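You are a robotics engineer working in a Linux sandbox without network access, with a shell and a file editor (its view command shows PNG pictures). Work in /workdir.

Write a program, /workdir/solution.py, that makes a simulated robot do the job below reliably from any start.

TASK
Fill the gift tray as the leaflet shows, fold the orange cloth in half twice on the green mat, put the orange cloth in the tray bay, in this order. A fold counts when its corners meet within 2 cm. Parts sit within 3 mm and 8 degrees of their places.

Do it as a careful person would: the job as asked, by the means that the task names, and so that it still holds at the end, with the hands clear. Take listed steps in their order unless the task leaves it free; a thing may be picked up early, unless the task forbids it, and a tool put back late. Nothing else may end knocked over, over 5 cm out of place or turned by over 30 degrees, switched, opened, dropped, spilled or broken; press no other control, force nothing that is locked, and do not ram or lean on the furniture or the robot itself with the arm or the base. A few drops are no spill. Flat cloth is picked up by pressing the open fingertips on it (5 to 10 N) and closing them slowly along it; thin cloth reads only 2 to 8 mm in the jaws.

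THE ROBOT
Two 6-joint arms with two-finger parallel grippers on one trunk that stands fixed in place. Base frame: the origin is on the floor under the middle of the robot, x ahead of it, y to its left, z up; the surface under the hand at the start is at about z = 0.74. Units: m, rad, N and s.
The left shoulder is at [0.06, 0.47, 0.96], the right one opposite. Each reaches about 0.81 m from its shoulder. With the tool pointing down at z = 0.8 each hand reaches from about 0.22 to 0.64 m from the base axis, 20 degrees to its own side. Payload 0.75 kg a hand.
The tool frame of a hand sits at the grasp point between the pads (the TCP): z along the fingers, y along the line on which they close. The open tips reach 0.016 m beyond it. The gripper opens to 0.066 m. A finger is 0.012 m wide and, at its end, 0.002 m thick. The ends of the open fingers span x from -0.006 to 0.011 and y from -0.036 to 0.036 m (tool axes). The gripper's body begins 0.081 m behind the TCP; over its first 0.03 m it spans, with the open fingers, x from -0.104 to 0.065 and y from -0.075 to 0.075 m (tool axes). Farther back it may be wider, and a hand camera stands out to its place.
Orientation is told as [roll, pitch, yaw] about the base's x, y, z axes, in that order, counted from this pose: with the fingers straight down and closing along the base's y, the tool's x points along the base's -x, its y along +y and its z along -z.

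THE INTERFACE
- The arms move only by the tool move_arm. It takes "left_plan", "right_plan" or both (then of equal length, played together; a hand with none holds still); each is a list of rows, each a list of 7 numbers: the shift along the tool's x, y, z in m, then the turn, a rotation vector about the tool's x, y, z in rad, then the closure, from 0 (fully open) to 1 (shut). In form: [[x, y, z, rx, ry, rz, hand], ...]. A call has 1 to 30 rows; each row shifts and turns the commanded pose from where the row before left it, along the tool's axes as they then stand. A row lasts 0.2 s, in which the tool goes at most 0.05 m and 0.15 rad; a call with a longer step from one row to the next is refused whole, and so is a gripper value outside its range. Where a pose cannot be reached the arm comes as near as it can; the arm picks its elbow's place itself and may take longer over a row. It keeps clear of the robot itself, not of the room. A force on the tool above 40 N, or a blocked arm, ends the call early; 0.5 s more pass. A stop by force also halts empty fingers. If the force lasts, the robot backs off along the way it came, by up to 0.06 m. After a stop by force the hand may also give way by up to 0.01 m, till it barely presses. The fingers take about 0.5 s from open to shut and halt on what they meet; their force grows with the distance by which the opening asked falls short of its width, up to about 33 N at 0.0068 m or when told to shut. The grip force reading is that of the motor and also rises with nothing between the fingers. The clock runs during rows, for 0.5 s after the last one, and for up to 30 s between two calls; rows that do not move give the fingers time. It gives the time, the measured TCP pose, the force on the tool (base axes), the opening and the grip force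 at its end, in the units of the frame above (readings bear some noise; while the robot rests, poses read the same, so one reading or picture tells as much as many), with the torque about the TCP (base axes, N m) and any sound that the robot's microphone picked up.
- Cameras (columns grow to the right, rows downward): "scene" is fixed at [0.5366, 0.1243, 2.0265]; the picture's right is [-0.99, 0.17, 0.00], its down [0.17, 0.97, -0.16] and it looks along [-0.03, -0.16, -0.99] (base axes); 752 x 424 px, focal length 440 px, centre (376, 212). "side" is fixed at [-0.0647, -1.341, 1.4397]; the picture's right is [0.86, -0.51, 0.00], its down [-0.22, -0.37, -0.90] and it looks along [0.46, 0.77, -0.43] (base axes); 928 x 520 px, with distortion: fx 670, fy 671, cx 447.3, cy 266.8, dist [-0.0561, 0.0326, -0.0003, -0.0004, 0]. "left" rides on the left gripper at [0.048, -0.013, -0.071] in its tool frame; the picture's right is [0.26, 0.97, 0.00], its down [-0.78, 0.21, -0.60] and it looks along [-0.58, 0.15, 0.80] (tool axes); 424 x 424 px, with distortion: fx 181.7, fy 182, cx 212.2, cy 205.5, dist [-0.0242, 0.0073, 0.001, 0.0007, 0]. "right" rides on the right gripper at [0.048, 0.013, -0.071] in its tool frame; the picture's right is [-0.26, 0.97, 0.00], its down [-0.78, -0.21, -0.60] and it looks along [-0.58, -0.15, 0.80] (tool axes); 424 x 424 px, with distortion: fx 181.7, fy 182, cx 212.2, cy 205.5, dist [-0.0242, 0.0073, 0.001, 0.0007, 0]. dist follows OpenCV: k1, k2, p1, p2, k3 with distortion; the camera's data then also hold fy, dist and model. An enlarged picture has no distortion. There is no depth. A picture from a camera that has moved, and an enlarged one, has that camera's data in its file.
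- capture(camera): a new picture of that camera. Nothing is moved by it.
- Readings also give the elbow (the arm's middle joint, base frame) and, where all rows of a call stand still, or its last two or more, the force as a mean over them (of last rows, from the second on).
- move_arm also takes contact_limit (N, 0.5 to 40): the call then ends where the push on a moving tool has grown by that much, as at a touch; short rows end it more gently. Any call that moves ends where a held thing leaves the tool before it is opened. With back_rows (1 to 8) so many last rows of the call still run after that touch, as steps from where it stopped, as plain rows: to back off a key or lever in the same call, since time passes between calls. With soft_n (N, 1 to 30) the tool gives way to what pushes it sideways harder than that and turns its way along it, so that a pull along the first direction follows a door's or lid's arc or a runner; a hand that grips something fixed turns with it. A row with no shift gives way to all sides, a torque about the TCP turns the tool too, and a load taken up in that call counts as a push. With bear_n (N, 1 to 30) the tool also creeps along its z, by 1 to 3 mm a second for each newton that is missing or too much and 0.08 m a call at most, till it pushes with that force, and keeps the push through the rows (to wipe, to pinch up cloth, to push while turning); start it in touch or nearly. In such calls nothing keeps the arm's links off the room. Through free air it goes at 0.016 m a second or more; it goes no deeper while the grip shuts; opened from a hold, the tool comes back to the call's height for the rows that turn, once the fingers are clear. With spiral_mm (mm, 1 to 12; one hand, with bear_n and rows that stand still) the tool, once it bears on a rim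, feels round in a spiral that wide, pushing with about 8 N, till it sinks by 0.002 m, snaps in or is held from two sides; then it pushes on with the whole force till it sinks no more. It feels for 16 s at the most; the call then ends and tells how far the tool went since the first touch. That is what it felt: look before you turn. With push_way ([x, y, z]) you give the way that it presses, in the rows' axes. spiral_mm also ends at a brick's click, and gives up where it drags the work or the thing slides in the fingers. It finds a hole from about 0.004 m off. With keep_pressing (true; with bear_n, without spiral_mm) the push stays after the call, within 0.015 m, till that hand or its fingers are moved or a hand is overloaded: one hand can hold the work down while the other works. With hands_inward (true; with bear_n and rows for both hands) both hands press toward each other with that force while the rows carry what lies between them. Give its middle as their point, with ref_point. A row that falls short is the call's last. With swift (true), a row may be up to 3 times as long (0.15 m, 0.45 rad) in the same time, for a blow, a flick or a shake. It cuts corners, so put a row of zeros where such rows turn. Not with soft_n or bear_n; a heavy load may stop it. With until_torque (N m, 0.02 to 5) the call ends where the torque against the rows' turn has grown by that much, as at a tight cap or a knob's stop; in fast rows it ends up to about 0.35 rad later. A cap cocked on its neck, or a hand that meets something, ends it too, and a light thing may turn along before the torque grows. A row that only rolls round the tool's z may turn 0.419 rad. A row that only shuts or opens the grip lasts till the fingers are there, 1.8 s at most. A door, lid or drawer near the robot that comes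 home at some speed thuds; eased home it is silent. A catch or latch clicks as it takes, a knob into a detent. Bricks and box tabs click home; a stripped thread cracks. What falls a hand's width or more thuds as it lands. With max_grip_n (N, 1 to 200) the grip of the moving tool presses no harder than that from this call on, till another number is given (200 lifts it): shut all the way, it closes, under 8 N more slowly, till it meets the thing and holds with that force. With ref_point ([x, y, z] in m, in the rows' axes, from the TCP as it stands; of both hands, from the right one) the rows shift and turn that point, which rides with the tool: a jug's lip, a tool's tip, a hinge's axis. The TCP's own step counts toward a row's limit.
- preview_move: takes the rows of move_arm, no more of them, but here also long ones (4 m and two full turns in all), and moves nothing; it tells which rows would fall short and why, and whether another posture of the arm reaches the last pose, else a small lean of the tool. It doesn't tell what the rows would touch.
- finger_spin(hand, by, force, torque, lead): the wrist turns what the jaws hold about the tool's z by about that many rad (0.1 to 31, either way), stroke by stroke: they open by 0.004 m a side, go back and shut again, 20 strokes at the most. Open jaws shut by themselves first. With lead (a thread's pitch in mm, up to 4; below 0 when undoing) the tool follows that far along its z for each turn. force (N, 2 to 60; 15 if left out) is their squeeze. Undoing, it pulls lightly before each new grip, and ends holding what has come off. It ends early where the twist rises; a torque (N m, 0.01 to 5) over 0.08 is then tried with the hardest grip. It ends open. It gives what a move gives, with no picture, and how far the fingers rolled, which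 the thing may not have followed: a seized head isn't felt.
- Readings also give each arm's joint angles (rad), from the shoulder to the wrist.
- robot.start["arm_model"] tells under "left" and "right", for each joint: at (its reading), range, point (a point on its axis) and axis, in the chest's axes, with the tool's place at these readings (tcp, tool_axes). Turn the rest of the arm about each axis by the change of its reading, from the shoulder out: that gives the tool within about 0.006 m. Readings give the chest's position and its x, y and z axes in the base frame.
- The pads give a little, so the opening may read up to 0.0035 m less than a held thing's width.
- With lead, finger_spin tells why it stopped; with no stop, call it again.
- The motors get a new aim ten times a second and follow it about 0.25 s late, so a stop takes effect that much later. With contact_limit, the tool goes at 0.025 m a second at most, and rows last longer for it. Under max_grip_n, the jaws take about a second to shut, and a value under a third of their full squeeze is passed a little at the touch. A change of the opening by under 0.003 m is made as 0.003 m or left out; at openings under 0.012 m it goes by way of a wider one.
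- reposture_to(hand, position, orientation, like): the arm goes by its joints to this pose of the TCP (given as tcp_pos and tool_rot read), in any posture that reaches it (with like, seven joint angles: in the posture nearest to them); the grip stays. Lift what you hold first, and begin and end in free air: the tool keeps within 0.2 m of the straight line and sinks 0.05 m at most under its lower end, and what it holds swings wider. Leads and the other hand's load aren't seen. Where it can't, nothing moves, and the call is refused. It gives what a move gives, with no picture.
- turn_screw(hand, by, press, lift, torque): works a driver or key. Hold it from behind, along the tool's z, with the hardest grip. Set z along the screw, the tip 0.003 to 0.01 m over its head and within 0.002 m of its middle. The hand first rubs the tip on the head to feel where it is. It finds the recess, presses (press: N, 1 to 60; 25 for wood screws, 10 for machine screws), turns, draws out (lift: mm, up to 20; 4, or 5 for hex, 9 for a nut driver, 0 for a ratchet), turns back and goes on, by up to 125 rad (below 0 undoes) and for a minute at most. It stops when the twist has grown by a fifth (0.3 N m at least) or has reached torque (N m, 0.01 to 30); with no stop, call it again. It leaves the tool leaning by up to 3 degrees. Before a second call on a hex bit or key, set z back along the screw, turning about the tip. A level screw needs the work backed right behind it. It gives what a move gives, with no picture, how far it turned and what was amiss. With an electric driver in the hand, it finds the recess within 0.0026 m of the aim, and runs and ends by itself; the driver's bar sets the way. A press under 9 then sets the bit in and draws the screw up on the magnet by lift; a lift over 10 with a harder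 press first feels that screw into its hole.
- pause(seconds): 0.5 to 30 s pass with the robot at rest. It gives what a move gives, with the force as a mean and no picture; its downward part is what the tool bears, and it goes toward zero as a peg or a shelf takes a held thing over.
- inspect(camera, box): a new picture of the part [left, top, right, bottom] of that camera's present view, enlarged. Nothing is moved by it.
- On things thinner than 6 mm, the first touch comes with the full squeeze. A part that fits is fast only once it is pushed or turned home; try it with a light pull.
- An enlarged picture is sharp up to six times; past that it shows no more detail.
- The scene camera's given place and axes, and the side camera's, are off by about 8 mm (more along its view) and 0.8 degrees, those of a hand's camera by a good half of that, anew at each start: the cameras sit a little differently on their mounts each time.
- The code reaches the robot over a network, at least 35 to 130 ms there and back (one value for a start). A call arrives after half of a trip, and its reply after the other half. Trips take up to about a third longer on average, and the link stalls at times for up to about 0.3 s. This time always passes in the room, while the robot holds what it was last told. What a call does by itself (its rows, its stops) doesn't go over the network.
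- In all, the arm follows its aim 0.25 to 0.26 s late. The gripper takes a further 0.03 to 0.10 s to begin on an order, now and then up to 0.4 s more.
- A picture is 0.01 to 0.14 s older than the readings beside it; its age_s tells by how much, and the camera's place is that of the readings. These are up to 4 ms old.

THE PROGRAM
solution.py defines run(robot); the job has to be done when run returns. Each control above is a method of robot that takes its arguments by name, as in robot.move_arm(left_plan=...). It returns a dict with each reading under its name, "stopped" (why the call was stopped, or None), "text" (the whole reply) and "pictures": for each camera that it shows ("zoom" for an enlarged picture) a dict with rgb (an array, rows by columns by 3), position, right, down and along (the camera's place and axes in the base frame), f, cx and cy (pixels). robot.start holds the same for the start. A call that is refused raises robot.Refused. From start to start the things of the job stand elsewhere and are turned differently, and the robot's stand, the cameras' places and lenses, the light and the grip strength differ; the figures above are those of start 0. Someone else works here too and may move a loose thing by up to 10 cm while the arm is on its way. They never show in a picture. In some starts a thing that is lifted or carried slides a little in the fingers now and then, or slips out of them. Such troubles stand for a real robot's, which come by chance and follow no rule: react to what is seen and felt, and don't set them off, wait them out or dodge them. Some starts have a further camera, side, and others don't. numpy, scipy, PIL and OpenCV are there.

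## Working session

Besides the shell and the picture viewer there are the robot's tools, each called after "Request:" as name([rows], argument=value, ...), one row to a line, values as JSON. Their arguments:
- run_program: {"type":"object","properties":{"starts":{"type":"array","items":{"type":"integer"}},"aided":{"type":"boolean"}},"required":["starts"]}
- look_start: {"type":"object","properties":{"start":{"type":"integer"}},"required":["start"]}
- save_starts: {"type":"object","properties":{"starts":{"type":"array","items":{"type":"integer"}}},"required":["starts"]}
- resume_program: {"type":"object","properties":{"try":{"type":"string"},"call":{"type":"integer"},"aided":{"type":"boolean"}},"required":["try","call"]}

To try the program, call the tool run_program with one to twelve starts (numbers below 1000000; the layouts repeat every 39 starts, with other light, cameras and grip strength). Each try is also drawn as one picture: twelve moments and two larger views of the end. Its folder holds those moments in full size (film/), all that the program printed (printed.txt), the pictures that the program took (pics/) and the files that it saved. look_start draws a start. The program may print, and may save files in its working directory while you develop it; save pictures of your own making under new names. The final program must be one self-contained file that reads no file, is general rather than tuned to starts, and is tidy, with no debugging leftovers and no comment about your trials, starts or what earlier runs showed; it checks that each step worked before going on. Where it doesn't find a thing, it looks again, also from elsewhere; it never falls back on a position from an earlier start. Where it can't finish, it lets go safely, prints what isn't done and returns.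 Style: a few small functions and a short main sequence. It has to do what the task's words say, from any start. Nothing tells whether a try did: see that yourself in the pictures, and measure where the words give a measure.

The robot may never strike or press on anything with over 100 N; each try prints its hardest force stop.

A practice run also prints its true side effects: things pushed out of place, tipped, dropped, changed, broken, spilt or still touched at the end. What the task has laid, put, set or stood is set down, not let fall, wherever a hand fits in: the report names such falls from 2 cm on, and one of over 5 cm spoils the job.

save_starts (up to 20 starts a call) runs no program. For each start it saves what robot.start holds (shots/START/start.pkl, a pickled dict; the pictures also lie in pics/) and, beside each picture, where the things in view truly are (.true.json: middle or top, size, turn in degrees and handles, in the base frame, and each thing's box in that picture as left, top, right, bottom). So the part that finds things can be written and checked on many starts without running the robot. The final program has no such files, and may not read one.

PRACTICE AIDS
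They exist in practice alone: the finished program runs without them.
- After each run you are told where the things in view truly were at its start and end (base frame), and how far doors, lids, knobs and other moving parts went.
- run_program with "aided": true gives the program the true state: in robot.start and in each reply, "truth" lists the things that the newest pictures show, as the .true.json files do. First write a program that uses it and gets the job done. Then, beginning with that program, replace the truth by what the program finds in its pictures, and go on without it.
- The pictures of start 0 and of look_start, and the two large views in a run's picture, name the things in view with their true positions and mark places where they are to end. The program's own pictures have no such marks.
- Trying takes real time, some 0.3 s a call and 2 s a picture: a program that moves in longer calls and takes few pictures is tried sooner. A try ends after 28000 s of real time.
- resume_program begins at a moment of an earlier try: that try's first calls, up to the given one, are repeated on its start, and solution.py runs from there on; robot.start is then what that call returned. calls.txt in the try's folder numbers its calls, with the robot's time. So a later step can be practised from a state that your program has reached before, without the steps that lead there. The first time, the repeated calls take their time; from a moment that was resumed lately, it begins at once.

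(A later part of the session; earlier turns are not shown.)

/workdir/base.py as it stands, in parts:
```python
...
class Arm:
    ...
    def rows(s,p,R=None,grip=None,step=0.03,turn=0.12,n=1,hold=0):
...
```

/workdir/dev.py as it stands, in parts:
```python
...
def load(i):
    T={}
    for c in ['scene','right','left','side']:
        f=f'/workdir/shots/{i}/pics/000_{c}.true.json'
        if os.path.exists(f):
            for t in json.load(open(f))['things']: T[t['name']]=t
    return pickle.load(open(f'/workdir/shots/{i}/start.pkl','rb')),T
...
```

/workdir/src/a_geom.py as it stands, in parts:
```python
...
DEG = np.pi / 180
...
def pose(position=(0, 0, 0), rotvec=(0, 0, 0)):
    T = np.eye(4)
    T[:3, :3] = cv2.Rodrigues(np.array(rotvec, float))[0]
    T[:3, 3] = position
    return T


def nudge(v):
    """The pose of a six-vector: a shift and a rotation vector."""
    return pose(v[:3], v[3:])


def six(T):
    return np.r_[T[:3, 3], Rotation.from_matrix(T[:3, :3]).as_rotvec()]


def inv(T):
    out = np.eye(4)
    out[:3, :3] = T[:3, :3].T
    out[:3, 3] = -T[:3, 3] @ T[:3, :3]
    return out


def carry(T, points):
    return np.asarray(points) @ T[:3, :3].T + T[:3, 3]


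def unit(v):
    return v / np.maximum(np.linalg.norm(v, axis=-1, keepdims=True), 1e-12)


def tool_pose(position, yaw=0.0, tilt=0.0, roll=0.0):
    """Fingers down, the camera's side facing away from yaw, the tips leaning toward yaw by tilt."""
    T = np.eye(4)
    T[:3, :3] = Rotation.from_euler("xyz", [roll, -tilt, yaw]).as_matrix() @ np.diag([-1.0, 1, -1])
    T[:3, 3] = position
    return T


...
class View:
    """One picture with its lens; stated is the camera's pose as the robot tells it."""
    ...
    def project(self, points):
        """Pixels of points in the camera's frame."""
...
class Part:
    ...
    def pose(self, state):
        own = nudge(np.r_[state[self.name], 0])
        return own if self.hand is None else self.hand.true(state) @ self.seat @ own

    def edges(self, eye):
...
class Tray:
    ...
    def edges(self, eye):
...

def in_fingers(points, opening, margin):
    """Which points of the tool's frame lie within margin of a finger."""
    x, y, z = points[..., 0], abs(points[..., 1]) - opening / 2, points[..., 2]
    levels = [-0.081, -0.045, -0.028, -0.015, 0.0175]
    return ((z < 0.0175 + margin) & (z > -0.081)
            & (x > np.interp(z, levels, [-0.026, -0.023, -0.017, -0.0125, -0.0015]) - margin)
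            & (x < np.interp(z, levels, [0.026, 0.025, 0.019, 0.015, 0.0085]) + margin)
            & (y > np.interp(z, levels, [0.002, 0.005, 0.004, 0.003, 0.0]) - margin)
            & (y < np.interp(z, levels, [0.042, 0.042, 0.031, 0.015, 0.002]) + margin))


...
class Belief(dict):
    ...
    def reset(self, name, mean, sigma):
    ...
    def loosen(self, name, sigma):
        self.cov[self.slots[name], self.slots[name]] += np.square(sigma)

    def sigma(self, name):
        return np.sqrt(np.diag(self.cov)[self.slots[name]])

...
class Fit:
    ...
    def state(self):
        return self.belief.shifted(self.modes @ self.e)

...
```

```bash
cd /workdir && cat base.py && cat an2.py && cat dev.py && cat last.py && cat tools_sheet.py
```

```text
import numpy as np, cv2, pickle, time
from scipy.spatial.transform import Rotation as Rot
R0=np.diag([-1.,1,-1])
def rpy(r): return Rot.from_euler('xyz',r).as_matrix()@R0
def ori(yaw=0,tilt=0): return rpy([0,-np.radians(tilt),np.radians(yaw)])
def rv(R): return Rot.from_matrix(R).as_rotvec()
def ex(v): return Rot.from_rotvec(v).as_matrix()
LOG=[]
class Arm:
    def __init__(s,robot,side):
        s.robot,s.side=robot,side; s.r=robot.start; s.cp,s.cR=s.pose(); s.grip=0.
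    def pose(s): return np.array(s.r[s.side+'_tcp_pos']),rpy(s.r[s.side+'_tool_rot'])
    def rows(s,p,R=None,grip=None,step=0.03,turn=0.12,n=1,hold=0):
        R=s.cR if R is None else R; p=np.array(p,float)
        g0=s.grip; grip=g0 if grip is None else grip
        w=rv(s.cR.T@R); d=p-s.cp
        n=max(n,int(np.ceil(max(np.linalg.norm(d)/step,np.linalg.norm(w)/turn))))
        out=[]
        for i in range(n):
            out.append([*(s.cR.T@d/n),*(w/n),g0+(grip-g0)*(i+1)/n]); s.cR=s.cR@ex(w/n)
        s.cp=p; s.grip=grip
        return [[float(x) for x in r] for r in out]+[[0,0,0,0,0,0,grip]]*hold
    def play(s,rows,tag='',**kw):
        t=time.time()
        for i in range(0,len(rows),30):
            s.r=s.robot.move_arm(**{s.side+'_plan':rows[i:i+30]},**kw)
        s.show(tag,time.time()-t)
        return s.r
    def show(s,tag,dt=0):
        if not tag: return
        p,R=s.pose();r=s.r
        print(tag,'t=%.1f'%r['time_s'],'cmd',s.cp.round(4),'err',((p-s.cp)*1000).round(1),np.degrees(rv(R@s.cR.T)).round(2),'F',r[s.side+'_contact_force'],'w',r[s.side+'_grip_width'],r[s.side+'_gripper_force'],r['stopped'] or '','rt %.1f'%dt)
    def go(s,p,R=None,grip=None,tag='',kw={},**k): return s.play(s.rows(p,R,grip,**k),tag,**kw)
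def proj(p,P):
    d=np.asarray(P,float)-p['position']
    z=d@p['along'];x=(d@p['right'])/z;y=(d@p['down'])/z
    if 'dist' in p:
        k1,k2,p1,p2,k3=p['dist'];r=x*x+y*y;g=1+r*(k1+r*(k2+r*k3))
        x,y=x*g+2*p1*x*y+p2*(r+2*x*x),y*g+p1*(r+2*y*y)+2*p2*x*y
    return np.stack([p['cx']+p['f']*x,p['cy']+p.get('fy',p['f'])*y],-1)
def zoom(robot,cam,P,w,h=None):
    p=robot.start['pictures'][cam];c=proj(p,P);H,W=p['rgb'].shape[:2];h=h or w
    return robot.inspect(camera=cam,box=[int(max(0,c[0]-w)),int(max(0,c[1]-h)),int(min(W,c[0]+w)),int(min(H,c[1]+h))])
def cloth(r):
    for t in r['truth']:
        if t['name']=='orange cloth': return t
def look(robot,tag,P=None,hand='left'):
    c=cloth(robot.capture(camera='scene'))
    P=c['centre'] if P is None else P
    zoom(robot,'side',P,160,100)
    print(tag,{k:v for k,v in c.items() if k not in('name','corners')})
    return c
up=np.array([0,0,1.])
def pinch(robot,l,P,R,g0=0,f=7,n=14):
    l.go(P+up*.06,R,grip=g0)
    l.go(P+up*.026,step=.015)
    l.play([[0,0,0,0,0,0,g0]]*6,'bear',bear_n=f)
    l.play([[0,0,0,0,0,0,g] for g in np.linspace(g0,1,n)]+[[0,0,0,0,0,0,1]]*2,'shut',bear_n=f);l.grip=1
    l.cp=l.pose()[0]
import pickle,glob
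exec(open('src/a_geom.py').read())
J6=[0,1,3,4,5,6]
def fk(m,q):
    T=np.eye(4);pts=[];axs=[]
    for j in J6:
        p,a=np.array(m['point'][j])+[0,0,.96],np.array(m['axis'][j])
        pts.append(carry(T,p));axs.append(T[:3,:3]@a)
        T=T@pose(p)@pose(rotvec=a*(q[j]-m['at'][j]))@pose(-p)
    return np.array(pts),np.array(axs),carry(T,np.array(m['tcp'])+[0,0,.96])
def jac(m,q,tcp):
    P,A,_=fk(m,q);return np.vstack([np.cross(A,tcp-P).T,A.T]),P,A
def torque(P,A,tcp):
    coms=[(P[1]+P[2])/2,(P[2]+P[4])/2,(P[4]+tcp)/2];ms=[1.2,1.2,.9];first=[1,2,4]
    return np.array([sum(m*np.cross(c-P[j],[0,0,-9.8])@A[j] for c,m,f in zip(coms,ms,[1,3,5]) if j<=f) for j in range(6)])
np.set_printoptions(suppress=True,linewidth=200)
if __name__=='__main__':
 for f in sorted(glob.glob('runs/*/err2.pkl')):
    M,out=pickle.load(open(f,'rb'))
    for side in['right','left']:
        print(f,side);prev=None;E=[]
        for sd,q,read,e,C,cp,cR in out:
            if sd!=side: continue
            J,P,A=jac(M[side],q,read[:3,3]);R=read[:3,:3];tw=np.r_[R@e[:3],R@e[3:]]
            dq=np.linalg.solve(J,tw)/DEG;lag=np.linalg.solve(J,np.r_[cp-read[:3,3],Rotation.from_matrix(cR@R.T).as_rotvec()])/DEG
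            E.append((J,tw,torque(P,A,read[:3,3]),lag,R))
            if '34' in f and side=='right': print(q[J6].round(1),'dq',dq.round(1),'tau',E[-1][2].round(1),'lag',lag.round(2))
        W=np.array([1e3]*3+[1/DEG*4]*3)
        for name,fn in [('offs',lambda J,t,l,R:J),('offs+tau',lambda J,t,l,R:np.c_[J,(J*t)[:,1:5]]),('offs+tau+lag',lambda J,t,l,R:np.c_[J,(J*t)[:,1:5],J*np.tanh(l/.2)]),('offs+tau+tool',lambda J,t,l,R:np.c_[J,(J*t)[:,1:5],np.kron(np.eye(2),R)]),('all',lambda J,t,l,R:np.c_[J,(J*t)[:,1:5],J*np.tanh(l/.2),np.kron(np.eye(2),R)])]:
            X=np.vstack([fn(J,t,l,R)*W[:,None] for J,tw,t,l,R in E]);y=np.concatenate([tw*W for J,tw,t,l,R in E])
            c=np.linalg.solve(X.T@X+np.eye(X.shape[1])/.02**2,X.T@y);r=(y-X@c).reshape(-1,6)
            print(name,(r.std(0)/[1,1,1,4,4,4]).round(2),(c/DEG).round(2) if name in('offs','all') else '')
import json,pickle,numpy as np,cv2,glob,os
from tools_sheet import sheet
def load(i):
    T={}
    for c in ['scene','right','left','side']:
        f=f'/workdir/shots/{i}/pics/000_{c}.true.json'
        if os.path.exists(f):
            for t in json.load(open(f))['things']: T[t['name']]=t
    return pickle.load(open(f'/workdir/shots/{i}/start.pkl','rb')),T
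def pic(f):
    p=json.load(open(f.replace('.png','.json')))
    for k in ['position','right','down','along','dist']:
        if k in p: p[k]=np.array(p[k],float)
    p['rgb']=cv2.imread(f)[:,:,::-1].copy()
    return p
def proj(p,P):
    d=np.asarray(P,float)-p['position']
    z=d@p['along'];x=(d@p['right'])/z;y=(d@p['down'])/z
    if 'dist' in p:
        k1,k2,p1,p2,k3=p['dist'];r=x*x+y*y;g=1+r*(k1+r*(k2+r*k3))
        x,y=x*g+2*p1*x*y+p2*(r+2*x*x),y*g+p1*(r+2*y*y)+2*p2*x*y
    return np.stack([p['cx']+p['f']*x,p['cy']+p.get('fy',p['f'])*y],-1)
def rect(p,o,u,v,w,h):
    U,V=np.meshgrid(np.arange(w),np.arange(h))
    uv=proj(p,np.asarray(o)+U[...,None]*np.asarray(u)+V[...,None]*np.asarray(v)).astype(np.float32)
    return cv2.remap(p['rgb'][:,:,::-1].copy(),uv[...,0]-.5,uv[...,1]-.5,cv2.INTER_CUBIC)
import sys,glob
from tools_sheet import *
d=sorted(glob.glob('/workdir/runs/*'))[-1] if sys.argv[1]=='-' else sorted(glob.glob('/workdir/runs/%s*'%sys.argv[1]))[-1]
f=sorted(sum([glob.glob(d+'/pics/*%s.png'%k) for k in sys.argv[2].split(',')],[]))
f=[x for x in f if '/000_' not in x]
if len(sys.argv)>5: f=eval('f[%s]'%sys.argv[5])
print(d,len(f))
sheet(f,int(sys.argv[3]),'tmp/a.png',float(sys.argv[4]),labels=[x.split('/')[-1] for x in f])
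import sys,cv2,numpy as np,glob
def sheet(files,cols,out,scale=1.0,crop=None,labels=None):
    ims=[]
    for i,f in enumerate(files):
        im=cv2.imread(f) if isinstance(f,str) else f
        if crop: im=im[crop[1]:crop[3],crop[0]:crop[2]]
        im=cv2.resize(im,None,fx=scale,fy=scale,interpolation=cv2.INTER_AREA if scale<1 else cv2.INTER_CUBIC)
        lab=labels[i] if labels else (f[-28:] if isinstance(f,str) else str(i))
        cv2.putText(im,str(lab),(3,14),0,0.45,(0,0,0),3);cv2.putText(im,str(lab),(3,14),0,0.45,(0,255,255),1)
        ims.append(im)
    h=max(i.shape[0] for i in ims);w=max(i.shape[1] for i in ims)
    rows=(len(ims)+cols-1)//cols
    S=np.zeros((rows*h,cols*w,3),np.uint8)
    for k,i in enumerate(ims): S[k//cols*h:k//cols*h+i.shape[0],k%cols*w:k%cols*w+i.shape[1]]=i
    cv2.imwrite(out,S)
if __name__=='__main__':
    out,cols,scale=sys.argv[1],int(sys.argv[2]),float(sys.argv[3])
    sheet(sys.argv[4:],cols,out,scale)
```

```bash
cd /workdir && cat an1.py && cat solution.py | tail -50 && python3 -c "
from dev import *
s,T=load(0)
print(s.keys()); print(s['arm_model']['right']); 
for k,v in T.items(): print(v)
"
```

```text
import sys,time,pickle,glob
exec(open('src/a_geom.py').read())
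from tools_sheet import sheet
NAMES={'incense stand':'stand','blue powder jar':'blue jar','brass bell':'bell','green powder jar':'green jar','brass candlestick':'candlestick','white candle':'candle','stubby incense stick':'stick'}
def rd(r,side):
    a=r[side+'_tool_rot'];return tool_pose(r[side+'_tcp_pos'],a[2],-a[1],a[0])
def draw(view,fit,scale=1):
    im=cv2.resize(view.rgb[:,:,::-1],None,fx=scale,fy=scale,interpolation=cv2.INTER_CUBIC)
    ok=getattr(fit,'on_edge',np.zeros(len(fit.outline.pixels),bool))
    for u,o in zip(fit.outline.pixels,ok): cv2.circle(im,tuple(((u*scale-.5)*16).astype(int)),12,(255,255,0) if o else (255,0,255),-1,cv2.LINE_AA,4)
    return im
class H:
    keys=['err','mount']
    def true(s,st): return s.read@nudge(st['err'])
    def pose(s,st): return s.true(st)@s.mount@nudge(st['mount'])
class Poly:
    keys=[]
    def __init__(s,C,con=WARM):
        C=np.array(C);C[:,2]=.741
        s.rows=np.vstack([chain(np.linspace(C[i],C[(i+1)%4],30),con) for i in range(4)])
    def pose(s,st): return np.eye(4)
    def edges(s,eye): return s.rows
if __name__=='__main__':
  for f in sorted(glob.glob('runs/*/data2.pkl')):
    T,S,D=pickle.load(open(f,'rb'));ims=[];out=[]
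    for side in['right','left']:
        b=Belief();h=H();h.read=rd(S,side);v=View(S['pictures'][side]);h.mount=inv(h.read)@v.stated;h.opening=.066
        b.reset('err',0,[1e-6]*6);b.reset('mount',0,[.005]*3+[.007]*3)
        fg=Fingers(h);t=time.time();F=Fit(b,v,h,[fg]);F.keep();print(side,F.support[fg],(b['mount']*1e3).round(1),(b.sigma('mount')*1e3).round(2),time.time()-t);ims.append(draw(v,F))
        b.reset('tray',[*T['red-lined gift tray']['centre'][:2],0],[1e-5]*3);tray=Tray();parts=[]
        for k,n in NAMES.items():
            parts.append(Part(n));b.reset(n,[*T[k]['centre'][:2],.74,0,0],[.0004,.0004,1e-5,1e-5,1e-5])
        cl=Poly(T['orange cloth']['own_corners'])
        mt=T['green mat']['top'];mat=Poly(np.array(mt)+np.array([(1,1,0),(1,-1,0),(-1,-1,0),(-1,1,0)])*[.34,.54,0])
        for tag,sd,r,p,cp,cR in D:
            if tag!='hand' or sd!=side: continue
            v=View(p);h.read=v.stated@inv(h.mount);b.reset('err',0,[.006]*3+[.04]*3)
            t=time.time();F=Fit(b,v,h,[tray,cl,mat]+parts,[tray,fg]+parts);F.keep()
            e=b['err'];R=h.read[:3,:3]
            print(h.read[:3,3].round(2),'dp',(R@e[:3]*1e3).round(1),'rot',(R@e[3:]/DEG).round(2),'sig',(b.sigma('err')[:3].max()*1e3).round(1),(b.sigma('err')[3:].max()/DEG).round(2),' '.join('%.1f'%F.support[x] if F.counts[x]>8 else ' - ' for x in F.support),'%.1fs'%(time.time()-t)) if '13' in f else 0
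            out.append((side,np.array(r[side+'_joint angles']),h.read,e.copy(),b.cov[np.ix_(b.slots['err'],b.slots['err'])].copy(),cp,cR));ims.append(draw(v,F))
    pickle.dump((S['arm_model'],out),open(f.replace('data2','err2'),'wb'))
    if '13' in f: sheet(ims[0:20:2]+ims[29:34],5,'tmp/a.png',.9)
    for t in r['truth']:
        if t['name']=='orange cloth': return t
def look(robot,tag,P=None,hand='left'):
    c=cloth(robot.capture(camera='scene'))
    P=c['centre'] if P is None else P
    zoom(robot,'side',P,160,100)
    print(tag,{k:v for k,v in c.items() if k not in('name','corners')})
    return c
up=np.array([0,0,1.])
def pinch(robot,l,P,R,g0=0,f=7,n=14):
    l.go(P+up*.06,R,grip=g0)
    l.go(P+up*.026,step=.015)
    l.play([[0,0,0,0,0,0,g0]]*6,'bear',bear_n=f)
    l.play([[0,0,0,0,0,0,g] for g in np.linspace(g0,1,n)]+[[0,0,0,0,0,0,1]]*2,'shut',bear_n=f);l.grip=1
    l.cp=l.pose()[0]
def run(robot):
    a=Arm(robot,'right');l=Arm(robot,'left')
    T={t['name']:t for t in robot.start['truth']}
    tr=np.array(T['red-lined gift tray']['centre'])
    D=[];rng=np.random.default_rng(int(robot.start['right_tcp_pos'][2]*1e4))
    def keep(tag,r,arm=a):
        D.append((tag,arm.side,{k:v for k,v in arm.r.items() if k!='pictures'},list(r['pictures'].values())[0] if r else None,arm.cp.copy(),arm.cR.copy()))
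    def aim(P,side):
        return None
    l.go([.25,.45,1.0],ori(0))
    a.go([.25,-.62,1.0],ori(-30))
    keep('scene',robot.capture(camera='scene'))
    f=robot.start['pictures']['scene']['f']/1.27
    keep('scenez',zoom(robot,'scene',tr+[.05,.1,0],f*.3))
    keep('scenez',zoom(robot,'scene',tr+[.14,.19,0],f*.16))
    keep('scenez',zoom(robot,'scene',tr+[-.06,.19,0],f*.16))
    poses=[(-.05,0,.93,0,0),(.05,0,.9,0,0),(.116,-.09,.87,90,0),(.116,-.09,.87,80,15),(.116,-.05,.87,45,0),(.116,.09,.87,-90,0),(.116,.09,.87,-45,0),(.1,.2,.88,-90,0),(0,.2,.88,-90,0),(-.1,.22,.88,-45,0),(-.12,.15,.88,0,0),(-.12,.15,.88,10,20),(0,.15,.88,0,0),(0,.15,.88,-40,-15),(.1,.15,.88,-120,-10),(-.1,-.05,.88,40,0),(-.1,-.05,.88,30,25),(0,-.12,.88,70,0),(-.05,0,.93,0,0),(.05,0,.9,0,0)]
    for (dx,dy,z,yaw,tilt) in poses:
        a.go([tr[0]+dx,tr[1]+dy,z],ori(yaw,tilt),hold=1)
        keep('hand',robot.capture(camera='right'))
    for k in range(8):
        p=a.cp.copy();R=a.cR.copy()
        a.go(p+rng.normal(0,.012,3),ex(rng.normal(0,.06,3))@R,n=2);keep('fr',None)
        a.go(p,R,n=2);keep('hand',robot.capture(camera='right'))
    for n in ['incense stand','brass candlestick']:
        c=np.array(T[n]['centre'])
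        if np.hypot(c[0]-.06,c[1]+.47)>.55: continue
        a.go([c[0],c[1],.9],ori(0));a.go([c[0]+.02,c[1],.85],ori(0));r=robot.capture(camera='right');u=proj(r['pictures']['right'],c).clip(50,374)
        keep('top',robot.inspect(camera='right',box=[int(u[0]-50),int(u[1]-50),int(u[0]+50),int(u[1]+50)]))
    a.go([.25,-.62,1.0],ori(-30))
    c=np.array(T['orange cloth']['centre'])
    for (dx,dy,z,yaw,tilt) in [(-.1,0,.95,0,0),(-.1,-.1,.9,-45,0),(-.1,-.1,.9,-90,0),(0,.1,.9,-90,0),(.1,.1,.88,-90,0),(.1,.1,.88,-135,0),(-.15,.1,.85,-45,0),(-.15,.1,.85,-20,20),(-.15,-.1,.88,30,0),(-.1,0,.95,0,0)]:
        l.go([c[0]+dx,c[1]+dy,z],ori(yaw,tilt),hold=1)
        keep('hand',robot.capture(camera='left'),l)
    pickle.dump((T,{k:v for k,v in robot.start.items()},D),open('data2.pkl','wb'))
dict_keys(['stopped', 'text', 'time_s', 'left_tcp_pos', 'left_tool_rot', 'left_contact_force', 'left_torque', 'left_grip_width', 'left_gripper_force', 'left_joint angles', 'left_elbow', 'right_tcp_pos', 'right_tool_rot', 'right_contact_force', 'right_torque', 'right_grip_width', 'right_gripper_force', 'right_joint angles', 'right_elbow', 'chest position', 'chest axes', 'pictures', 'arm_model'])
{'at': [0.52081, -0.01728, 0.0, 1.52472, -0.00175, 1.64794, 0.51679], 'range': [[-3.05433, 3.05433], [-1.81514, 1.22173], [0.0, 0.0], [0.03491, 3.10669], [-3.05433, 3.05433], [-1.8326, 2.19911], [-3.05433, 3.05433]], 'point': [[0.06, -0.47, -0.048], [0.06, -0.47, 0.0], [0.06, -0.47, 0.0], [0.1072, -0.4429, 0.301], [0.2803, -0.3436, 0.3136], [0.3669, -0.2939, 0.3199], [0.3657, -0.2948, 0.2152]], 'axis': [[0.0, 0.0, 1.0], [-0.4977, 0.8674, 0.0], [0.0, 0.0, 0.0], [-0.4977, 0.8674, 0.0], [0.8656, 0.4967, 0.0632], [-0.4976, 0.8674, -0.0017], [-0.0112, -0.0084, -0.9999]], 'slides': [False, False, False, False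, False, False, False], 'tcp': [0.3647, -0.2956, 0.1202], 'tool_axes': [[-0.9999, -0.0032, 0.0105], [-0.0033, 1.0, -0.0083], [-0.0104, -0.0084, -0.9999]]}
{'name': 'incense stand', 'centre': [0.468, -0.21, 0.757], 'size': [0.026, 0.026, 0.034], 'yaw': -124.0, 'tilt': 0, 'foot_top_z': [0.74, 0.774], 'box': [389, 301, 401, 320]}
{'name': 'blue powder jar', 'centre': [0.315, -0.227, 0.765], 'size': [0.036, 0.036, 0.051], 'yaw': -81.0, 'tilt': 0, 'foot_top_z': [0.74, 0.791], 'box': [320, 318, 340, 343]}
{'name': 'brass bell', 'centre': [0.558, -0.192, 0.779], 'size': [0.042, 0.042, 0.079], 'yaw': -79.0, 'tilt': 0, 'foot_top_z': [0.74, 0.819], 'box': [418, 270, 438, 308]}
{'name': 'green powder jar', 'centre': [0.501, -0.125, 0.765], 'size': [0.036, 0.036, 0.051], 'yaw': -156.0, 'tilt': 0, 'foot_top_z': [0.74, 0.791], 'box': [383, 277, 400, 302]}
{'name': 'brass candlestick', 'centre': [0.375, -0.098, 0.763], 'size': [0.032, 0.032, 0.046], 'yaw': -52.0, 'tilt': 0, 'foot_top_z': [0.74, 0.786], 'box': [326, 285, 342, 310]}
{'name': 'white candle', 'centre': [0.251, -0.197, 0.765], 'size': [0.02, 0.02, 0.051], 'yaw': 13.0, 'tilt': 0, 'foot_top_z': [0.74, 0.791], 'box': [288, 319, 301, 345]}
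{'name': 'stubby incense stick', 'centre': [0.426, -0.217, 0.758], 'size': [0.012, 0.012, 0.036], 'yaw': 46.0, 'tilt': 0, 'foot_top_z': [0.74, 0.776], 'box': [375, 308, 382, 326]}
{'name': 'orange cloth', 'centre': [0.4, 0.147, 0.742], 'corners': [[0.578, 0.303, 0.74], [0.238, 0.32, 0.74], [0.222, -0.01, 0.74], [0.561, -0.027, 0.74]], 'top_z': 0.757, 'own_corners': [[0.238, 0.32, 0.74], [0.222, -0.01, 0.74], [0.561, -0.027, 0.74], [0.578, 0.303, 0.74]], 'lies_open': 1.0, 'box': [225, 230, 395, 308]}
{'name': 'green mat', 'top': [0.547, -0.08, 0.74], 'size': [1.08, 0.68], 'yaw': -90.0}
{'name': 'tray bay', 'top': [0.365, -0.385, 0.745], 'size': [0.232, 0.232], 'yaw': -90.0}
{'name': 'red-lined gift tray', 'centre': [0.396, -0.385, 0.752], 'size': [0.244, 0.306, 0.024], 'yaw': -90.0, 'tilt': 0, 'foot_top_z': [0.74, 0.764], 'box': [301, 308, 508, 430]}
```

View /workdir/start0/pics/000_scene.png

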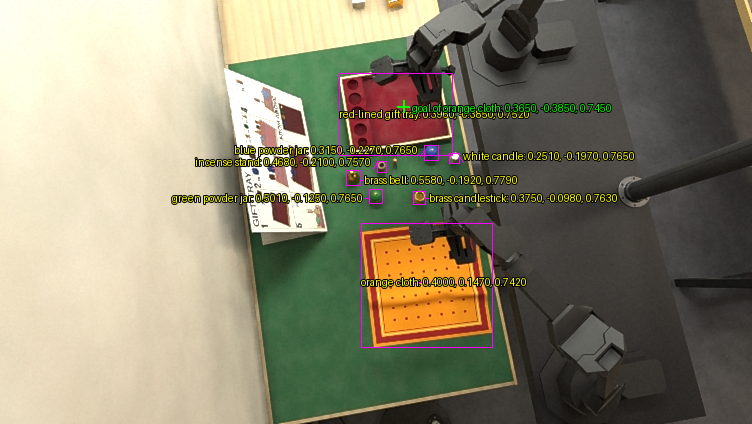

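View /workdir/start0/pics/000_side.png

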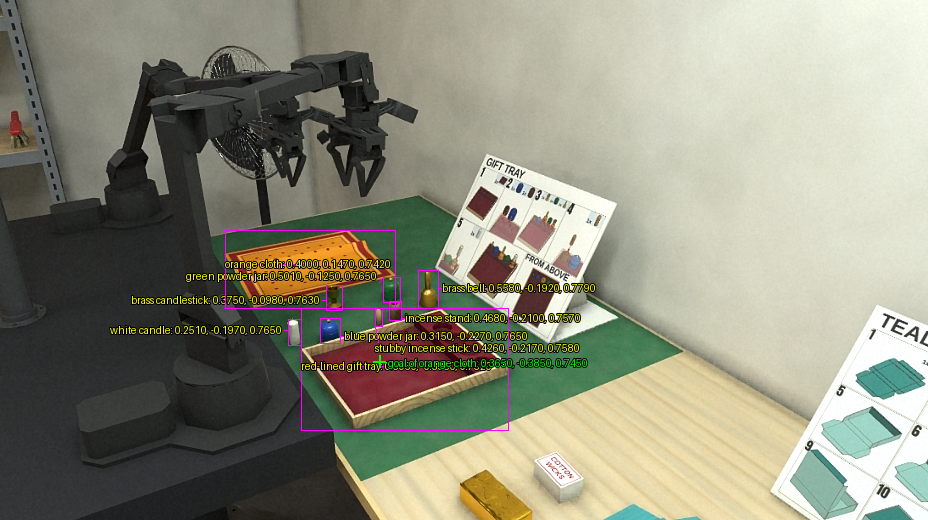

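```bash
cd /workdir && cat > an3.py <<'EOF'
import pickle,glob
exec(open('src/a_geom.py').read())
np.set_printoptions(suppress=True,linewidth=200)
J6=[0,1,3,4,5,6]
class K:
    def __init__(s,m):
        s.at=np.array(m['at'])[J6];s.P=np.array(m['point'])[J6]+[0,0,.96];s.A=unit(np.array(m['axis'])[J6])
        s.home=pose(np.array(m['tcp'])+[0,0,.96]);s.home[:3,:3]=Rotation.from_matrix(np.array(m['tool_axes']).T).as_matrix()
    def fk(s,q):
        T=np.eye(4);pts=[];axs=[]
        for p,a,d in zip(s.P,s.A,q-s.at):
            pts.append(carry(T,p));axs.append(T[:3,:3]@a);T=T@pose(p,a*d)@pose(-p)
        T=T@s.home;axs=np.array(axs)
        return T,np.vstack([np.cross(axs,T[:3,3]-pts).T,axs.T])
    def ik(s,G,q):
        for i in range(8):
            T,J=s.fk(q);q=q+np.linalg.solve(J,np.r_[G[:3,3]-T[:3,3],Rotation.from_matrix(G[:3,:3]@T[:3,:3].T).as_rotvec()])
        return q
def rd(r,side):
    a=r[side+'_tool_rot'];return tool_pose(r[side+'_tcp_pos'],a[2],-a[1],a[0])
for f in sorted(glob.glob('runs/*/data2.pkl')):
    T,S,D=pickle.load(open(f,'rb'))
    for side in ['right','left']:
        k=K(S['arm_model'][side]);prev=None;rows=[];fe=[]
        for tag,sd,r,p,cp,cR in D:
            if sd!=side or tag not in('hand','fr'): continue
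            q=np.array(r[side+'_joint angles'])[J6];R=rd(r,side);fe.append(six(inv(k.fk(q)[0])@R))
            C=pose(cp);C[:3,:3]=cR;qc=k.ik(C,q)
            if prev is not None:
                Cm=C.copy();d=six(inv(C)@prev[1]);qb=k.ik(C@nudge(d*min(1,.3)),qc)
                rows.append(((qc-q)/DEG,(qc-qb)/DEG,(q-prev[0])/DEG,cp))
            prev=q,C
        print(f,side,'fk err',(np.abs(fe).max(0)*1e3).round(1))
        L=np.array([r[0] for r in rows]);V=np.array([r[1] for r in rows])
        for j in range(6):
            a,b=L[V[:,j]>.7,j],L[V[:,j]<-.7,j]
            print(' J%d  + %.2f±%.2f (%d)  - %.2f±%.2f (%d)'%(j+1,a.mean(),a.std(),len(a),b.mean(),b.std(),len(b)))
        if '34' in f and side=='right':
            for r in rows[19:]: print(r[0].round(2),r[2].round(2))
EOF
python3 an3.py 2>/dev/null; python3 -c "
from dev import *
for i in range(40):
    s,T=load(i); print(i,s['chest position'],T['green mat']['top'][2],np.round(s['arm_model']['right']['point'][1],3),end=' | ')
"
```

```text
runs/009_start13/data2.pkl right fk err [0.5 0.7 0.7 2.5 2.2 2.3]
 J1  + 0.04±0.13 (11)  - -0.14±0.12 (13)
 J2  + 0.41±0.16 (14)  - -0.78±0.30 (12)
 J3  + 0.68±0.21 (12)  - -0.34±0.16 (14)
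 J4  + -0.04±0.27 (9)  - -0.38±0.39 (10)
 J5  + 0.03±0.18 (13)  - -0.48±0.21 (13)
 J6  + 0.32±0.26 (13)  - 0.08±0.33 (16)
runs/009_start13/data2.pkl left fk err [0.6 0.6 0.8 3.3 1.7 1.8]
 J1  + 0.23±0.17 (4)  - -0.01±0.14 (3)
 J2  + 0.58±0.04 (3)  - -0.47±0.34 (4)
 J3  + 0.36±0.18 (4)  - -0.50±0.29 (3)
 J4  + 0.17±0.00 (1)  - -0.38±0.00 (1)
 J5  + 0.07±0.20 (4)  - -0.20±0.33 (3)
 J6  + 0.59±0.33 (3)  - 0.10±0.15 (6)
runs/009_start34/data2.pkl right fk err [0.7 0.8 0.7 2.5 2.5 2.1]
 J1  + 0.14±0.09 (9)  - -0.17±0.12 (11)
 J2  + 0.26±0.22 (12)  - -0.98±0.33 (10)
 J3  + 0.61±0.19 (12)  - -0.22±0.24 (14)
 J4  + -0.11±0.38 (8)  - -0.50±0.42 (9)
 J5  + 0.06±0.24 (13)  - -0.49±0.21 (13)
 J6  + 0.27±0.27 (14)  - -0.01±0.27 (17)
[-0.23  0.39  0.45 -0.27 -0.33 -0.13] [-2.01  1.72  0.    0.69 -0.29 -1.6 ]
[ 0.22 -1.11 -0.17 -0.5   0.05  0.28] [ 1.49 -0.34 -0.06 -0.46  0.29  1.09]
[ 0.22 -1.29  0.03 -0.34 -0.33  0.6 ] [ 2.52 -0.8  -1.83  1.2   0.74  3.32]
[-0.07 -0.31  0.63 -0.39 -0.35  0.28] [-2.23  0.    1.03 -1.32 -0.34 -3.32]
[ 0.13  0.32  0.59 -0.64 -0.28  0.44] [ 0.    0.52  4.07 -1.09 -4.98  2.29]
[-0.07 -0.83 -0.34  0.13  0.11 -0.41] [ 0.    0.   -3.09  0.57  4.53 -1.6 ]
[ 0.2  -1.35  0.96 -0.06 -0.78  0.48] [ 0.   -1.6   1.6   2.69 -1.83  1.03]
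[-0.07  0.26 -0.34 -0.67  0.11  0.17] [ 0.    0.52 -1.6  -1.89  1.83 -1.6 ]
[ 0.23  0.27 -0.26 -0.08  0.24  0.15] [ 0.    6.59 -9.11  1.83 11.46  3.09]
[-0.18 -1.34  0.74 -0.39 -0.69  0.05] [  0.11  -4.98   8.02  -2.12 -10.66  -2.98]
[-0.11 -1.26  0.75 -0.1  -0.65  0.16] [-3.09 -0.52  3.72  5.67 -6.02 -4.24]
[ 0.1  -0.83 -0.34 -0.39  0.22  0.28] [ 2.81  0.   -2.64 -5.67  5.1   4.01]
[ 0.34 -0.06  0.12 -0.92 -0.58  0.72] [ 0.57  1.72 -0.97 -3.32 -1.83  3.21]
[-0.3  -1.46  0.63  0.01 -0.18 -0.12] [-0.17 -1.09  0.    2.92  2.23 -2.81]
[-0.33  0.3  -0.23 -0.02  0.21 -0.05] [-1.95  1.55 -2.01  2.41  8.31 -6.47]
[ 0.22 -1.23  0.86 -0.79 -0.75  0.57] [ 1.43 -1.78  1.78 -1.6  -7.73  5.79]
runs/009_start34/data2.pkl left fk err [0.5 0.5 0.5 2.4 1.7 2.2]
 J1  + 0.18±0.07 (4)  - -0.00±0.08 (3)
 J2  + 0.51±0.07 (3)  - -0.45±0.19 (4)
 J3  + 0.31±0.13 (4)  - -0.28±0.07 (3)
 J4  + 0.05±0.00 (1)  - -0.54±0.00 (1)
 J5  + 0.09±0.16 (4)  - -0.22±0.08 (3)
 J6  + 0.55±0.05 (3)  - -0.05±0.13 (6)
runs/009_start4/data2.pkl right fk err [0.7 0.6 0.6 1.4 2.5 1.8]
 J1  + 0.01±0.22 (9)  - -0.10±0.12 (11)
 J2  + 0.27±0.23 (13)  - -1.06±0.40 (9)
 J3  + 0.64±0.23 (11)  - -0.14±0.32 (14)
 J4  + -0.20±0.21 (7)  - -0.62±0.46 (10)
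 J5  + 0.01±0.28 (12)  - -0.37±0.20 (10)
 J6  + 0.44±0.39 (15)  - 0.05±0.26 (16)
runs/009_start4/data2.pkl left fk err [0.6 0.3 0.7 2.  1.8 2.3]
 J1  + 0.09±0.20 (4)  - 0.12±0.23 (3)
 J2  + 0.42±0.16 (4)  - 0.07±0.14 (3)
 J3  + 0.01±0.03 (2)  - -0.75±0.30 (5)
 J4  + 0.22±0.00 (1)  - -1.84±0.00 (1)
 J5  + 0.39±0.17 (3)  - 0.00±0.14 (2)
 J6  + 0.94±0.34 (3)  - 0.00±0.26 (6)
0 [-0.0001, 0.0, 0.96] 0.74 [ 0.06 -0.47  0.  ] | 1 [-0.0, 0.0, 0.96] 0.74 [ 0.06 -0.47  0.  ] | 2 [-0.0001, 0.0, 0.9601] 0.74 [ 0.06 -0.47  0.  ] | 3 [0.0001, -0.0, 0.96] 0.74 [ 0.06 -0.47  0.  ] | 4 [-0.0, 0.0001, 0.9601] 0.74 [ 0.06 -0.47  0.  ] | 5 [-0.0, 0.0001, 0.9601] 0.74 [ 0.06 -0.47  0.  ] | 6 [0.0, -0.0, 0.96] 0.74 [ 0.06 -0.47  0.  ] | 7 [0.0001, -0.0002, 0.9601] 0.74 [ 0.06 -0.47  0.  ] | 8 [0.0, 0.0, 0.9598] 0.74 [ 0.06 -0.47  0.  ] | 9 [0.0001, 0.0001, 0.96] 0.74 [ 0.06 -0.47  0.  ] | 10 [-0.0001, 0.0001, 0.96] 0.74 [ 0.06 -0.47  0.  ] | 11 [-0.0001, -0.0, 0.9598] 0.74 [ 0.06 -0.47  0.  ] | 12 [-0.0001, -0.0001, 0.9602] 0.74 [ 0.06 -0.47  0.  ] | 13 [0.0, -0.0001, 0.96] 0.74 [ 0.06 -0.47  0.  ] | 14 [-0.0001, -0.0, 0.9598] 0.74 [ 0.06 -0.47  0.  ] | 15 [-0.0001, 0.0001, 0.9599] 0.74 [ 0.06 -0.47  0.  ] | 16 [0.0001, 0.0001, 0.96] 0.74 [ 0.06 -0.47  0.  ] | 17 [-0.0, -0.0, 0.9601] 0.74 [ 0.06 -0.47  0.  ] | 18 [0.0001, -0.0002, 0.9601] 0.74 [ 0.06 -0.47  0.  ] | 19 [0.0002, 0.0001, 0.9601] 0.74 [ 0.06 -0.47  0.  ] | 20 [0.0, -0.0001, 0.9601] 0.74 [ 0.06 -0.47  0.  ] | 21 [0.0001, 0.0, 0.9601] 0.74 [ 0.06 -0.47  0.  ] | 22 [0.0001, -0.0001, 0.96] 0.74 [ 0.06 -0.47  0.  ] | 23 [-0.0002, -0.0002, 0.9599] 0.74 [ 0.06 -0.47  0.  ] | 24 [-0.0, 0.0001, 0.96] 0.74 [ 0.06 -0.47  0.  ] | 25 [-0.0, -0.0001, 0.96] 0.74 [ 0.06 -0.47  0.  ] | 26 [-0.0001, -0.0001, 0.9599] 0.74 [ 0.06 -0.47  0.  ] | 27 [-0.0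, -0.0001, 0.96] 0.74 [ 0.06 -0.47  0.  ] | 28 [-0.0, -0.0, 0.96] 0.74 [ 0.06 -0.47  0.  ] | 29 [-0.0, 0.0, 0.9601] 0.74 [ 0.06 -0.47  0.  ] | 30 [0.0, 0.0, 0.9599] 0.74 [ 0.06 -0.47  0.  ] | 31 [0.0, 0.0001, 0.9601] 0.74 [ 0.06 -0.47  0.  ] | 32 [0.0, -0.0001, 0.9601] 0.74 [ 0.06 -0.47  0.  ] | 33 [-0.0002, -0.0, 0.9598] 0.74 [ 0.06 -0.47  0.  ] | 34 [-0.0001, 0.0, 0.96] 0.74 [ 0.06 -0.47  0.  ] | 35 [0.0001, 0.0001, 0.9599] 0.74 [ 0.06 -0.47  0.  ] | 36 [-0.0, 0.0, 0.9599] 0.74 [ 0.06 -0.47  0.  ] | 37 [-0.0, 0.0002, 0.96] 0.74 [ 0.06 -0.47  0.  ] | 38 [0.0, -0.0003, 0.9601] 0.74 [ 0.06 -0.47  0.  ] | 39 [-0.0002, 0.0001, 0.9602] 0.74 [ 0.06 -0.47  0.  ] | 
```

```bash
cd /workdir && cat > src/b_arm.py <<'EOF'


# ---------------------------------------------------------------- arms

JOINTS = [0, 1, 3, 4, 5, 6]
# Half the way by which each joint's command can move before friction lets the joint follow.
PLAY = np.array([0.15, 0.62, 0.42, 0.28, 0.3, 0.22]) * DEG
SAG = np.array([0.0007] * 3 + [0.2 * DEG] * 3)
JAWS, TIPS = 0.066, 0.017


def between(start, goal, step=0.03, turn=0.1, count=1):
    """Poses along the straight way from start to goal."""
    change = six(inv(start) @ goal)
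    count = int(max(count, np.ceil(np.linalg.norm(change[:3]) / step), np.ceil(np.linalg.norm(change[3:]) / turn)))
    return [start @ nudge(change * (i + 1) / count) for i in range(count)]


def shifted(T, by):
    return pose(by) @ T


class Arm:
    """One arm with its hand and camera. Goals are true poses; the belief holds how the readings err."""

    def __init__(self, robot, belief, side):
        self.robot, self.belief, self.side = robot, belief, side
        model, chest = robot.start["arm_model"][side], np.array(robot.start["chest position"])
        self.rest, self.limits = np.array(model["at"])[JOINTS], np.array(model["range"])[JOINTS]
        self.pivots, self.axes = np.array(model["point"])[JOINTS] + chest, unit(np.array(model["axis"])[JOINTS])
        self.home = pose(model["tcp"] + chest, Rotation.from_matrix(np.transpose(model["tool_axes"])).as_rotvec())
        self.shoulder = self.pivots[1]
        self.keys = [f"{side} {what}" for what in ("joints", "tool", "sag", "mount")]
        belief.reset(self.keys[0], 0, np.array([1, 1, 1, 2.5, 2.5, 2.5]) * DEG)
        belief.reset(self.keys[1], 0, [0.002] * 3 + [0.4 * DEG] * 3)
        belief.reset(self.keys[2], 0, SAG)
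        belief.reset(self.keys[3], 0, [0.005] * 3 + [0.4 * DEG] * 3)
        self.q, self.slack, self.closure = self.rest, np.zeros(6), 0.0
        self.read(robot.start)
        self.aim = self.q
        self.mount = inv(self.forward(self.q)[0]) @ View(robot.start["pictures"][side]).stated

    def forward(self, q):
        """The tool's pose and Jacobian at these joint angles."""
        T, pivots, axes = np.eye(4), [], []
        for pivot, axis, angle in zip(self.pivots, self.axes, q - self.rest):
            pivots.append(carry(T, pivot))
            axes.append(T[:3, :3] @ axis)
            turn = pose(rotvec=axis * angle)
            turn[:3, 3] = pivot - turn[:3, :3] @ pivot
            T = T @ turn
        T = T @ self.home
        return T, np.hstack([np.cross(axes, T[:3, 3] - pivots), axes]).T

    def solve(self, goal, q):
        for _ in range(25):
            T, J = self.forward(q)
            miss = np.r_[goal[:3, 3] - T[:3, 3], cv2.Rodrigues(goal[:3, :3] @ T[:3, :3].T)[0].ravel()]
            if abs(miss).max() < 1e-5:
                break
            step = np.linalg.solve(J.T @ J + 1e-6 * np.eye(6), J.T @ miss)
            q = np.clip(q + step / max(1, abs(step).max() / 0.4), *self.limits.T)
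        return q

    def true(self, state=None):
        joints, tool, sag, _ = ((state or self.belief)[k] for k in self.keys)
        return self.forward(self.q + joints)[0] @ nudge(tool + sag)

    def pose(self, state):
        """Where the hand's camera truly is."""
        return self.true(state) @ self.mount @ nudge(state[self.keys[3]])

    def read(self, reply):
        roll, pitch, yaw = reply[f"{self.side}_tool_rot"]
        self.arrive(tool_pose(reply[f"{self.side}_tcp_pos"], yaw, -pitch, roll),
                    np.array(reply[f"{self.side}_joint angles"])[JOINTS])
        self.opening = reply[f"{self.side}_grip_width"]
        self.force = np.array(reply[f"{self.side}_contact_force"])

    def arrive(self, reading, near):
        before, self.q = self.q, self.solve(reading, near)
        self.belief.fade(self.keys[2], np.exp(-np.linalg.norm(self.q - before) / 0.7), SAG)
        return self.q - before

    def look(self, box=None):
        if box is None:
            view = View(self.robot.capture(camera=self.side)["pictures"][self.side])
        else:
            view = View(self.robot.inspect(camera=self.side, box=[int(v) for v in box])["pictures"]["zoom"])
        self.arrive(view.stated @ inv(self.mount), self.q)
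        return view

    def rows(self, path, closures):
        """Rows that lead the true tool along the path, each joint's command ahead by its play."""
        joints, tool, sag, _ = (self.belief[k] for k in self.keys)
        q, aim, rows = self.q, self.forward(self.aim)[0], []
        bias = self.aim - self.q - self.slack
        for goal, closure in zip(path, np.broadcast_to(closures, len(path))):
            before, q = q, self.solve(goal @ inv(nudge(tool + sag)), q + joints) - joints
            self.slack = np.clip(self.slack + 6 * (q - before), -PLAY, PLAY)
            self.aim = q + bias + self.slack
            row = six(inv(aim) @ self.forward(self.aim)[0])
            row /= max(1, np.linalg.norm(row[:3]) / 0.049, np.linalg.norm(row[3:]) / 0.148)
            aim = aim @ nudge(row)
            rows.append([*map(float, row), float(closure)])
        self.aim, self.closure = self.solve(aim, self.aim), rows[-1][6]
        return rows

    def still(self, closures):
        """Rows that only work the jaws."""
        self.closure = float(closures[-1])
        return [[0.0] * 6 + [float(c)] for c in closures]

    def play(self, rows, **options):
        return play({self: rows}, **options)

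    def go(self, goal, closure=None, step=0.03, **options):
        path = between(self.true(), goal, step)
        return self.play(self.rows(path, self.closure if closure is None else closure), **options)

    def settle(self, goal, within=0.0005, tries=5):
        """Small steps till the tool rests at the goal."""
        for _ in range(tries):
            miss = six(inv(goal) @ self.true())
            if np.linalg.norm(miss[:3]) < within and np.linalg.norm(miss[3:]) < 0.4 * DEG:
                break
            self.go(goal)


def play(plans, **options):
    """Plays the rows of one or both arms. Gives why they were stopped, if they were."""
    arms = list(plans)
    for first in range(0, len(plans[arms[0]]), 30):
        reply = arms[0].robot.move_arm(**{f"{a.side}_plan": plans[a][first:first + 30] for a in arms}, **options)
        for arm in arms:
            arm.read(reply)
            arm.reply = reply
            if reply["stopped"] or "bear_n" in options:
                arm.aim, arm.slack = arm.q, np.zeros(6)
        if reply["stopped"]:
            break
    return reply["stopped"]


class Overhead:
    """The fixed camera above the table."""
    keys = ["scene"]

    def __init__(self, robot, belief):
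        self.robot, self.first = robot, View(robot.start["pictures"]["scene"])
        belief.reset("scene", 0, [0.008, 0.008, 0.016] + [0.8 * DEG] * 3)

    def pose(self, state):
        return self.first.stated @ nudge(state["scene"])

    def look(self, box=None):
        if box is None:
            return View(self.robot.capture(camera="scene")["pictures"]["scene"])
        return View(self.robot.inspect(camera="scene", box=[int(v) for v in box])["pictures"]["zoom"])


def box_round(view, camera, points, margin=4):
    """The part of the camera's view that holds these points."""
    pixels = view.project(carry(inv(camera), points))
    low = np.clip(pixels.min(0) - margin, 0, view.size - 24)
    return np.r_[low, np.clip(pixels.max(0) + margin, low + 24, view.size)]
EOF
python3 - <<'EOF'
s=open('/workdir/src/a_geom.py').read()
s=s.replace('''    def sigma(self, name):''','''    def fade(self, name, kept, sigma):
        """Lets numbers drift back toward zero, with sigma as their spread when all is forgotten."""
        slot = self.slots[name]
        self[name] = self[name] * kept
        self.cov[slot] *= kept
        self.cov[:, slot] *= kept
        self.loosen(name, sigma * np.sqrt(1 - kept ** 2))

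    def sigma(self, name):''')
s=s.replace('''def in_fingers(''','''class Sheet:
    """The cloth while it lies open: four corners, counterclockwise, joined by straight edges."""
    keys = ["cloth"]

    def pose(self, state):
        return np.eye(4)


def in_fingers(''') if 0 else s
open('/workdir/src/a_geom.py','w').write(s)
EOF
python3 - <<'EOF'
import sys; sys.path.insert(0,'/workdir')
from dev import *
for i in range(39):
    s,T=load(i); c=T['orange cloth']; C=np.array(c['own_corners'])[:,:2]; t=T['red-lined gift tray']['centre']
    e=np.roll(C,-1,0)-C
    print(i,t[:2],c['centre'][:2],np.linalg.norm(e,axis=1).round(3),np.degrees(np.arctan2(e[:,1],e[:,0])).round(1),c['top_z'])
EOF
```

```text
0 [0.396, -0.385] [0.4, 0.147] [0.33  0.339 0.33  0.34 ] [-92.8  -2.9  87.1 177.1] 0.757
1 [0.396, -0.285] [0.484, 0.206] [0.329 0.34  0.33  0.34 ] [-92.4  -2.5  87.6 177.6] 0.757
2 [0.396, -0.435] [0.407, 0.073] [0.33  0.34  0.331 0.34 ] [ -86.     3.9   94.  -176. ] 0.757
3 [0.396, -0.385] [0.448, 0.125] [0.33  0.341 0.331 0.34 ] [ -80.4    9.6   99.7 -170.2] 0.757
4 [0.396, -0.285] [0.451, 0.258] [0.33  0.34  0.331 0.34 ] [-95.9  -6.1  84.1 174.1] 0.757
5 [0.396, -0.385] [0.451, 0.092] [0.33  0.341 0.331 0.34 ] [ -84.6    5.4   95.6 -174.6] 0.757
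6 [0.396, -0.285] [0.452, 0.245] [0.33 0.34 0.33 0.34] [-97.   -6.9  83.  173.1] 0.757
7 [0.396, -0.385] [0.491, 0.099] [0.33  0.34  0.331 0.34 ] [ -86.     3.9   94.  -176. ] 0.757
8 [0.396, -0.385] [0.426, 0.134] [0.33  0.341 0.331 0.34 ] [-93.5  -3.5  86.7 176.6] 0.757
9 [0.396, -0.285] [0.429, 0.229] [0.33  0.341 0.331 0.34 ] [ -76.8   13.1  103.3 -166.7] 0.757
10 [0.396, -0.385] [0.398, 0.139] [0.33  0.34  0.331 0.341] [ -86.5    3.2   93.3 -176.6] 0.757
11 [0.396, -0.385] [0.433, 0.137] [0.329 0.341 0.33  0.341] [ -73.6   16.2  106.4 -163.6] 0.757
12 [0.396, -0.385] [0.423, 0.176] [0.33  0.341 0.332 0.34 ] [-93.5  -3.5  86.7 176.8] 0.757
13 [0.396, -0.385] [0.431, 0.154] [0.329 0.341 0.331 0.34 ] [ -84.2    5.6   95.9 -174.1] 0.757
14 [0.396, -0.385] [0.413, 0.159] [0.33 0.34 0.33 0.34] [ -84.1    5.9   95.9 -174.1] 0.757
15 [0.446, -0.435] [0.448, 0.077] [0.33  0.34  0.33  0.339] [ -85.3    4.7   94.9 -175.3] 0.757
16 [0.396, -0.285] [0.434, 0.256] [0.329 0.34  0.33  0.339] [-97.   -6.9  83.2 173.2] 0.757
17 [0.396, -0.285] [0.441, 0.24] [0.33 0.34 0.33 0.34] [ -85.7    4.4   94.3 -175.6] 0.757
18 [0.396, -0.385] [0.438, 0.14] [0.329 0.34  0.332 0.341] [-95.4  -5.7  84.5 174.6] 0.757
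19 [0.396, -0.385] [0.402, 0.143] [0.329 0.34  0.33  0.34 ] [ -82.1    7.8   97.8 -172.1] 0.757
20 [0.396, -0.485] [0.436, 0.045] [0.33  0.34  0.331 0.34 ] [ -74.    15.9  106.  -164. ] 0.757
21 [0.396, -0.435] [0.483, 0.07] [0.33  0.34  0.331 0.34 ] [ -83.7    6.1   96.2 -173.8] 0.758
22 [0.396, -0.385] [0.458, 0.154] [0.329 0.34  0.33  0.34 ] [ -75.8   14.1  104.4 -165.7] 0.757
23 [0.396, -0.285] [0.424, 0.258] [0.329 0.339 0.33  0.34 ] [-99.1  -9.3  80.8 170.9] 0.757
24 [0.396, -0.385] [0.406, 0.128] [0.329 0.339 0.331 0.34 ] [ -78.6   11.2  101.3 -168.5] 0.757
25 [0.396, -0.385] [0.396, 0.109] [0.329 0.34  0.331 0.341] [ -84.6    5.1   95.4 -174.6] 0.757
26 [0.446, -0.435] [0.529, 0.063] [0.329 0.34  0.33  0.34 ] [-90.   -0.2  90.  180. ] 0.757
27 [0.446, -0.485] [0.486, 0.018] [0.329 0.341 0.33  0.34 ] [ -86.2    3.7   94.  -176.1] 0.758
28 [0.396, -0.385] [0.423, 0.163] [0.33  0.34  0.331 0.339] [ -77.4   12.6  102.7 -167.2] 0.757
29 [0.396, -0.385] [0.423, 0.166] [0.329 0.34  0.33  0.34 ] [ -80.     9.8   99.9 -170. ] 0.757
30 [0.396, -0.485] [0.439, 0.009] [0.329 0.34  0.33  0.34 ] [ -85.6    4.    94.3 -175.8] 0.757
31 [0.396, -0.385] [0.408, 0.159] [0.329 0.34  0.33  0.34 ] [ -77.4   12.4  102.6 -167.4] 0.757
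32 [0.396, -0.285] [0.452, 0.218] [0.329 0.34  0.33  0.34 ] [ -80.9    9.    99.1 -170.9] 0.757
33 [0.396, -0.285] [0.42, 0.234] [0.33  0.34  0.33  0.339] [-97.   -6.9  83.2 173.1] 0.757
34 [0.396, -0.385] [0.406, 0.141] [0.329 0.34  0.331 0.34 ] [-90.3  -0.5  89.7 179.8] 0.757
35 [0.396, -0.385] [0.467, 0.124] [0.33  0.34  0.331 0.34 ] [ -85.7    4.2   94.3 -175.6] 0.757
36 [0.396, -0.385] [0.47, 0.129] [0.329 0.34  0.33  0.341] [ -84.6    5.2   95.4 -174.6] 0.757
37 [0.396, -0.385] [0.453, 0.147] [0.329 0.34  0.33  0.34 ] [-105.1  -15.3   74.9  164.8] 0.757
38 [0.396, -0.385] [0.429, 0.117] [0.33  0.34  0.331 0.34 ] [-96.3  -6.4  83.8 173.8] 0.757
```

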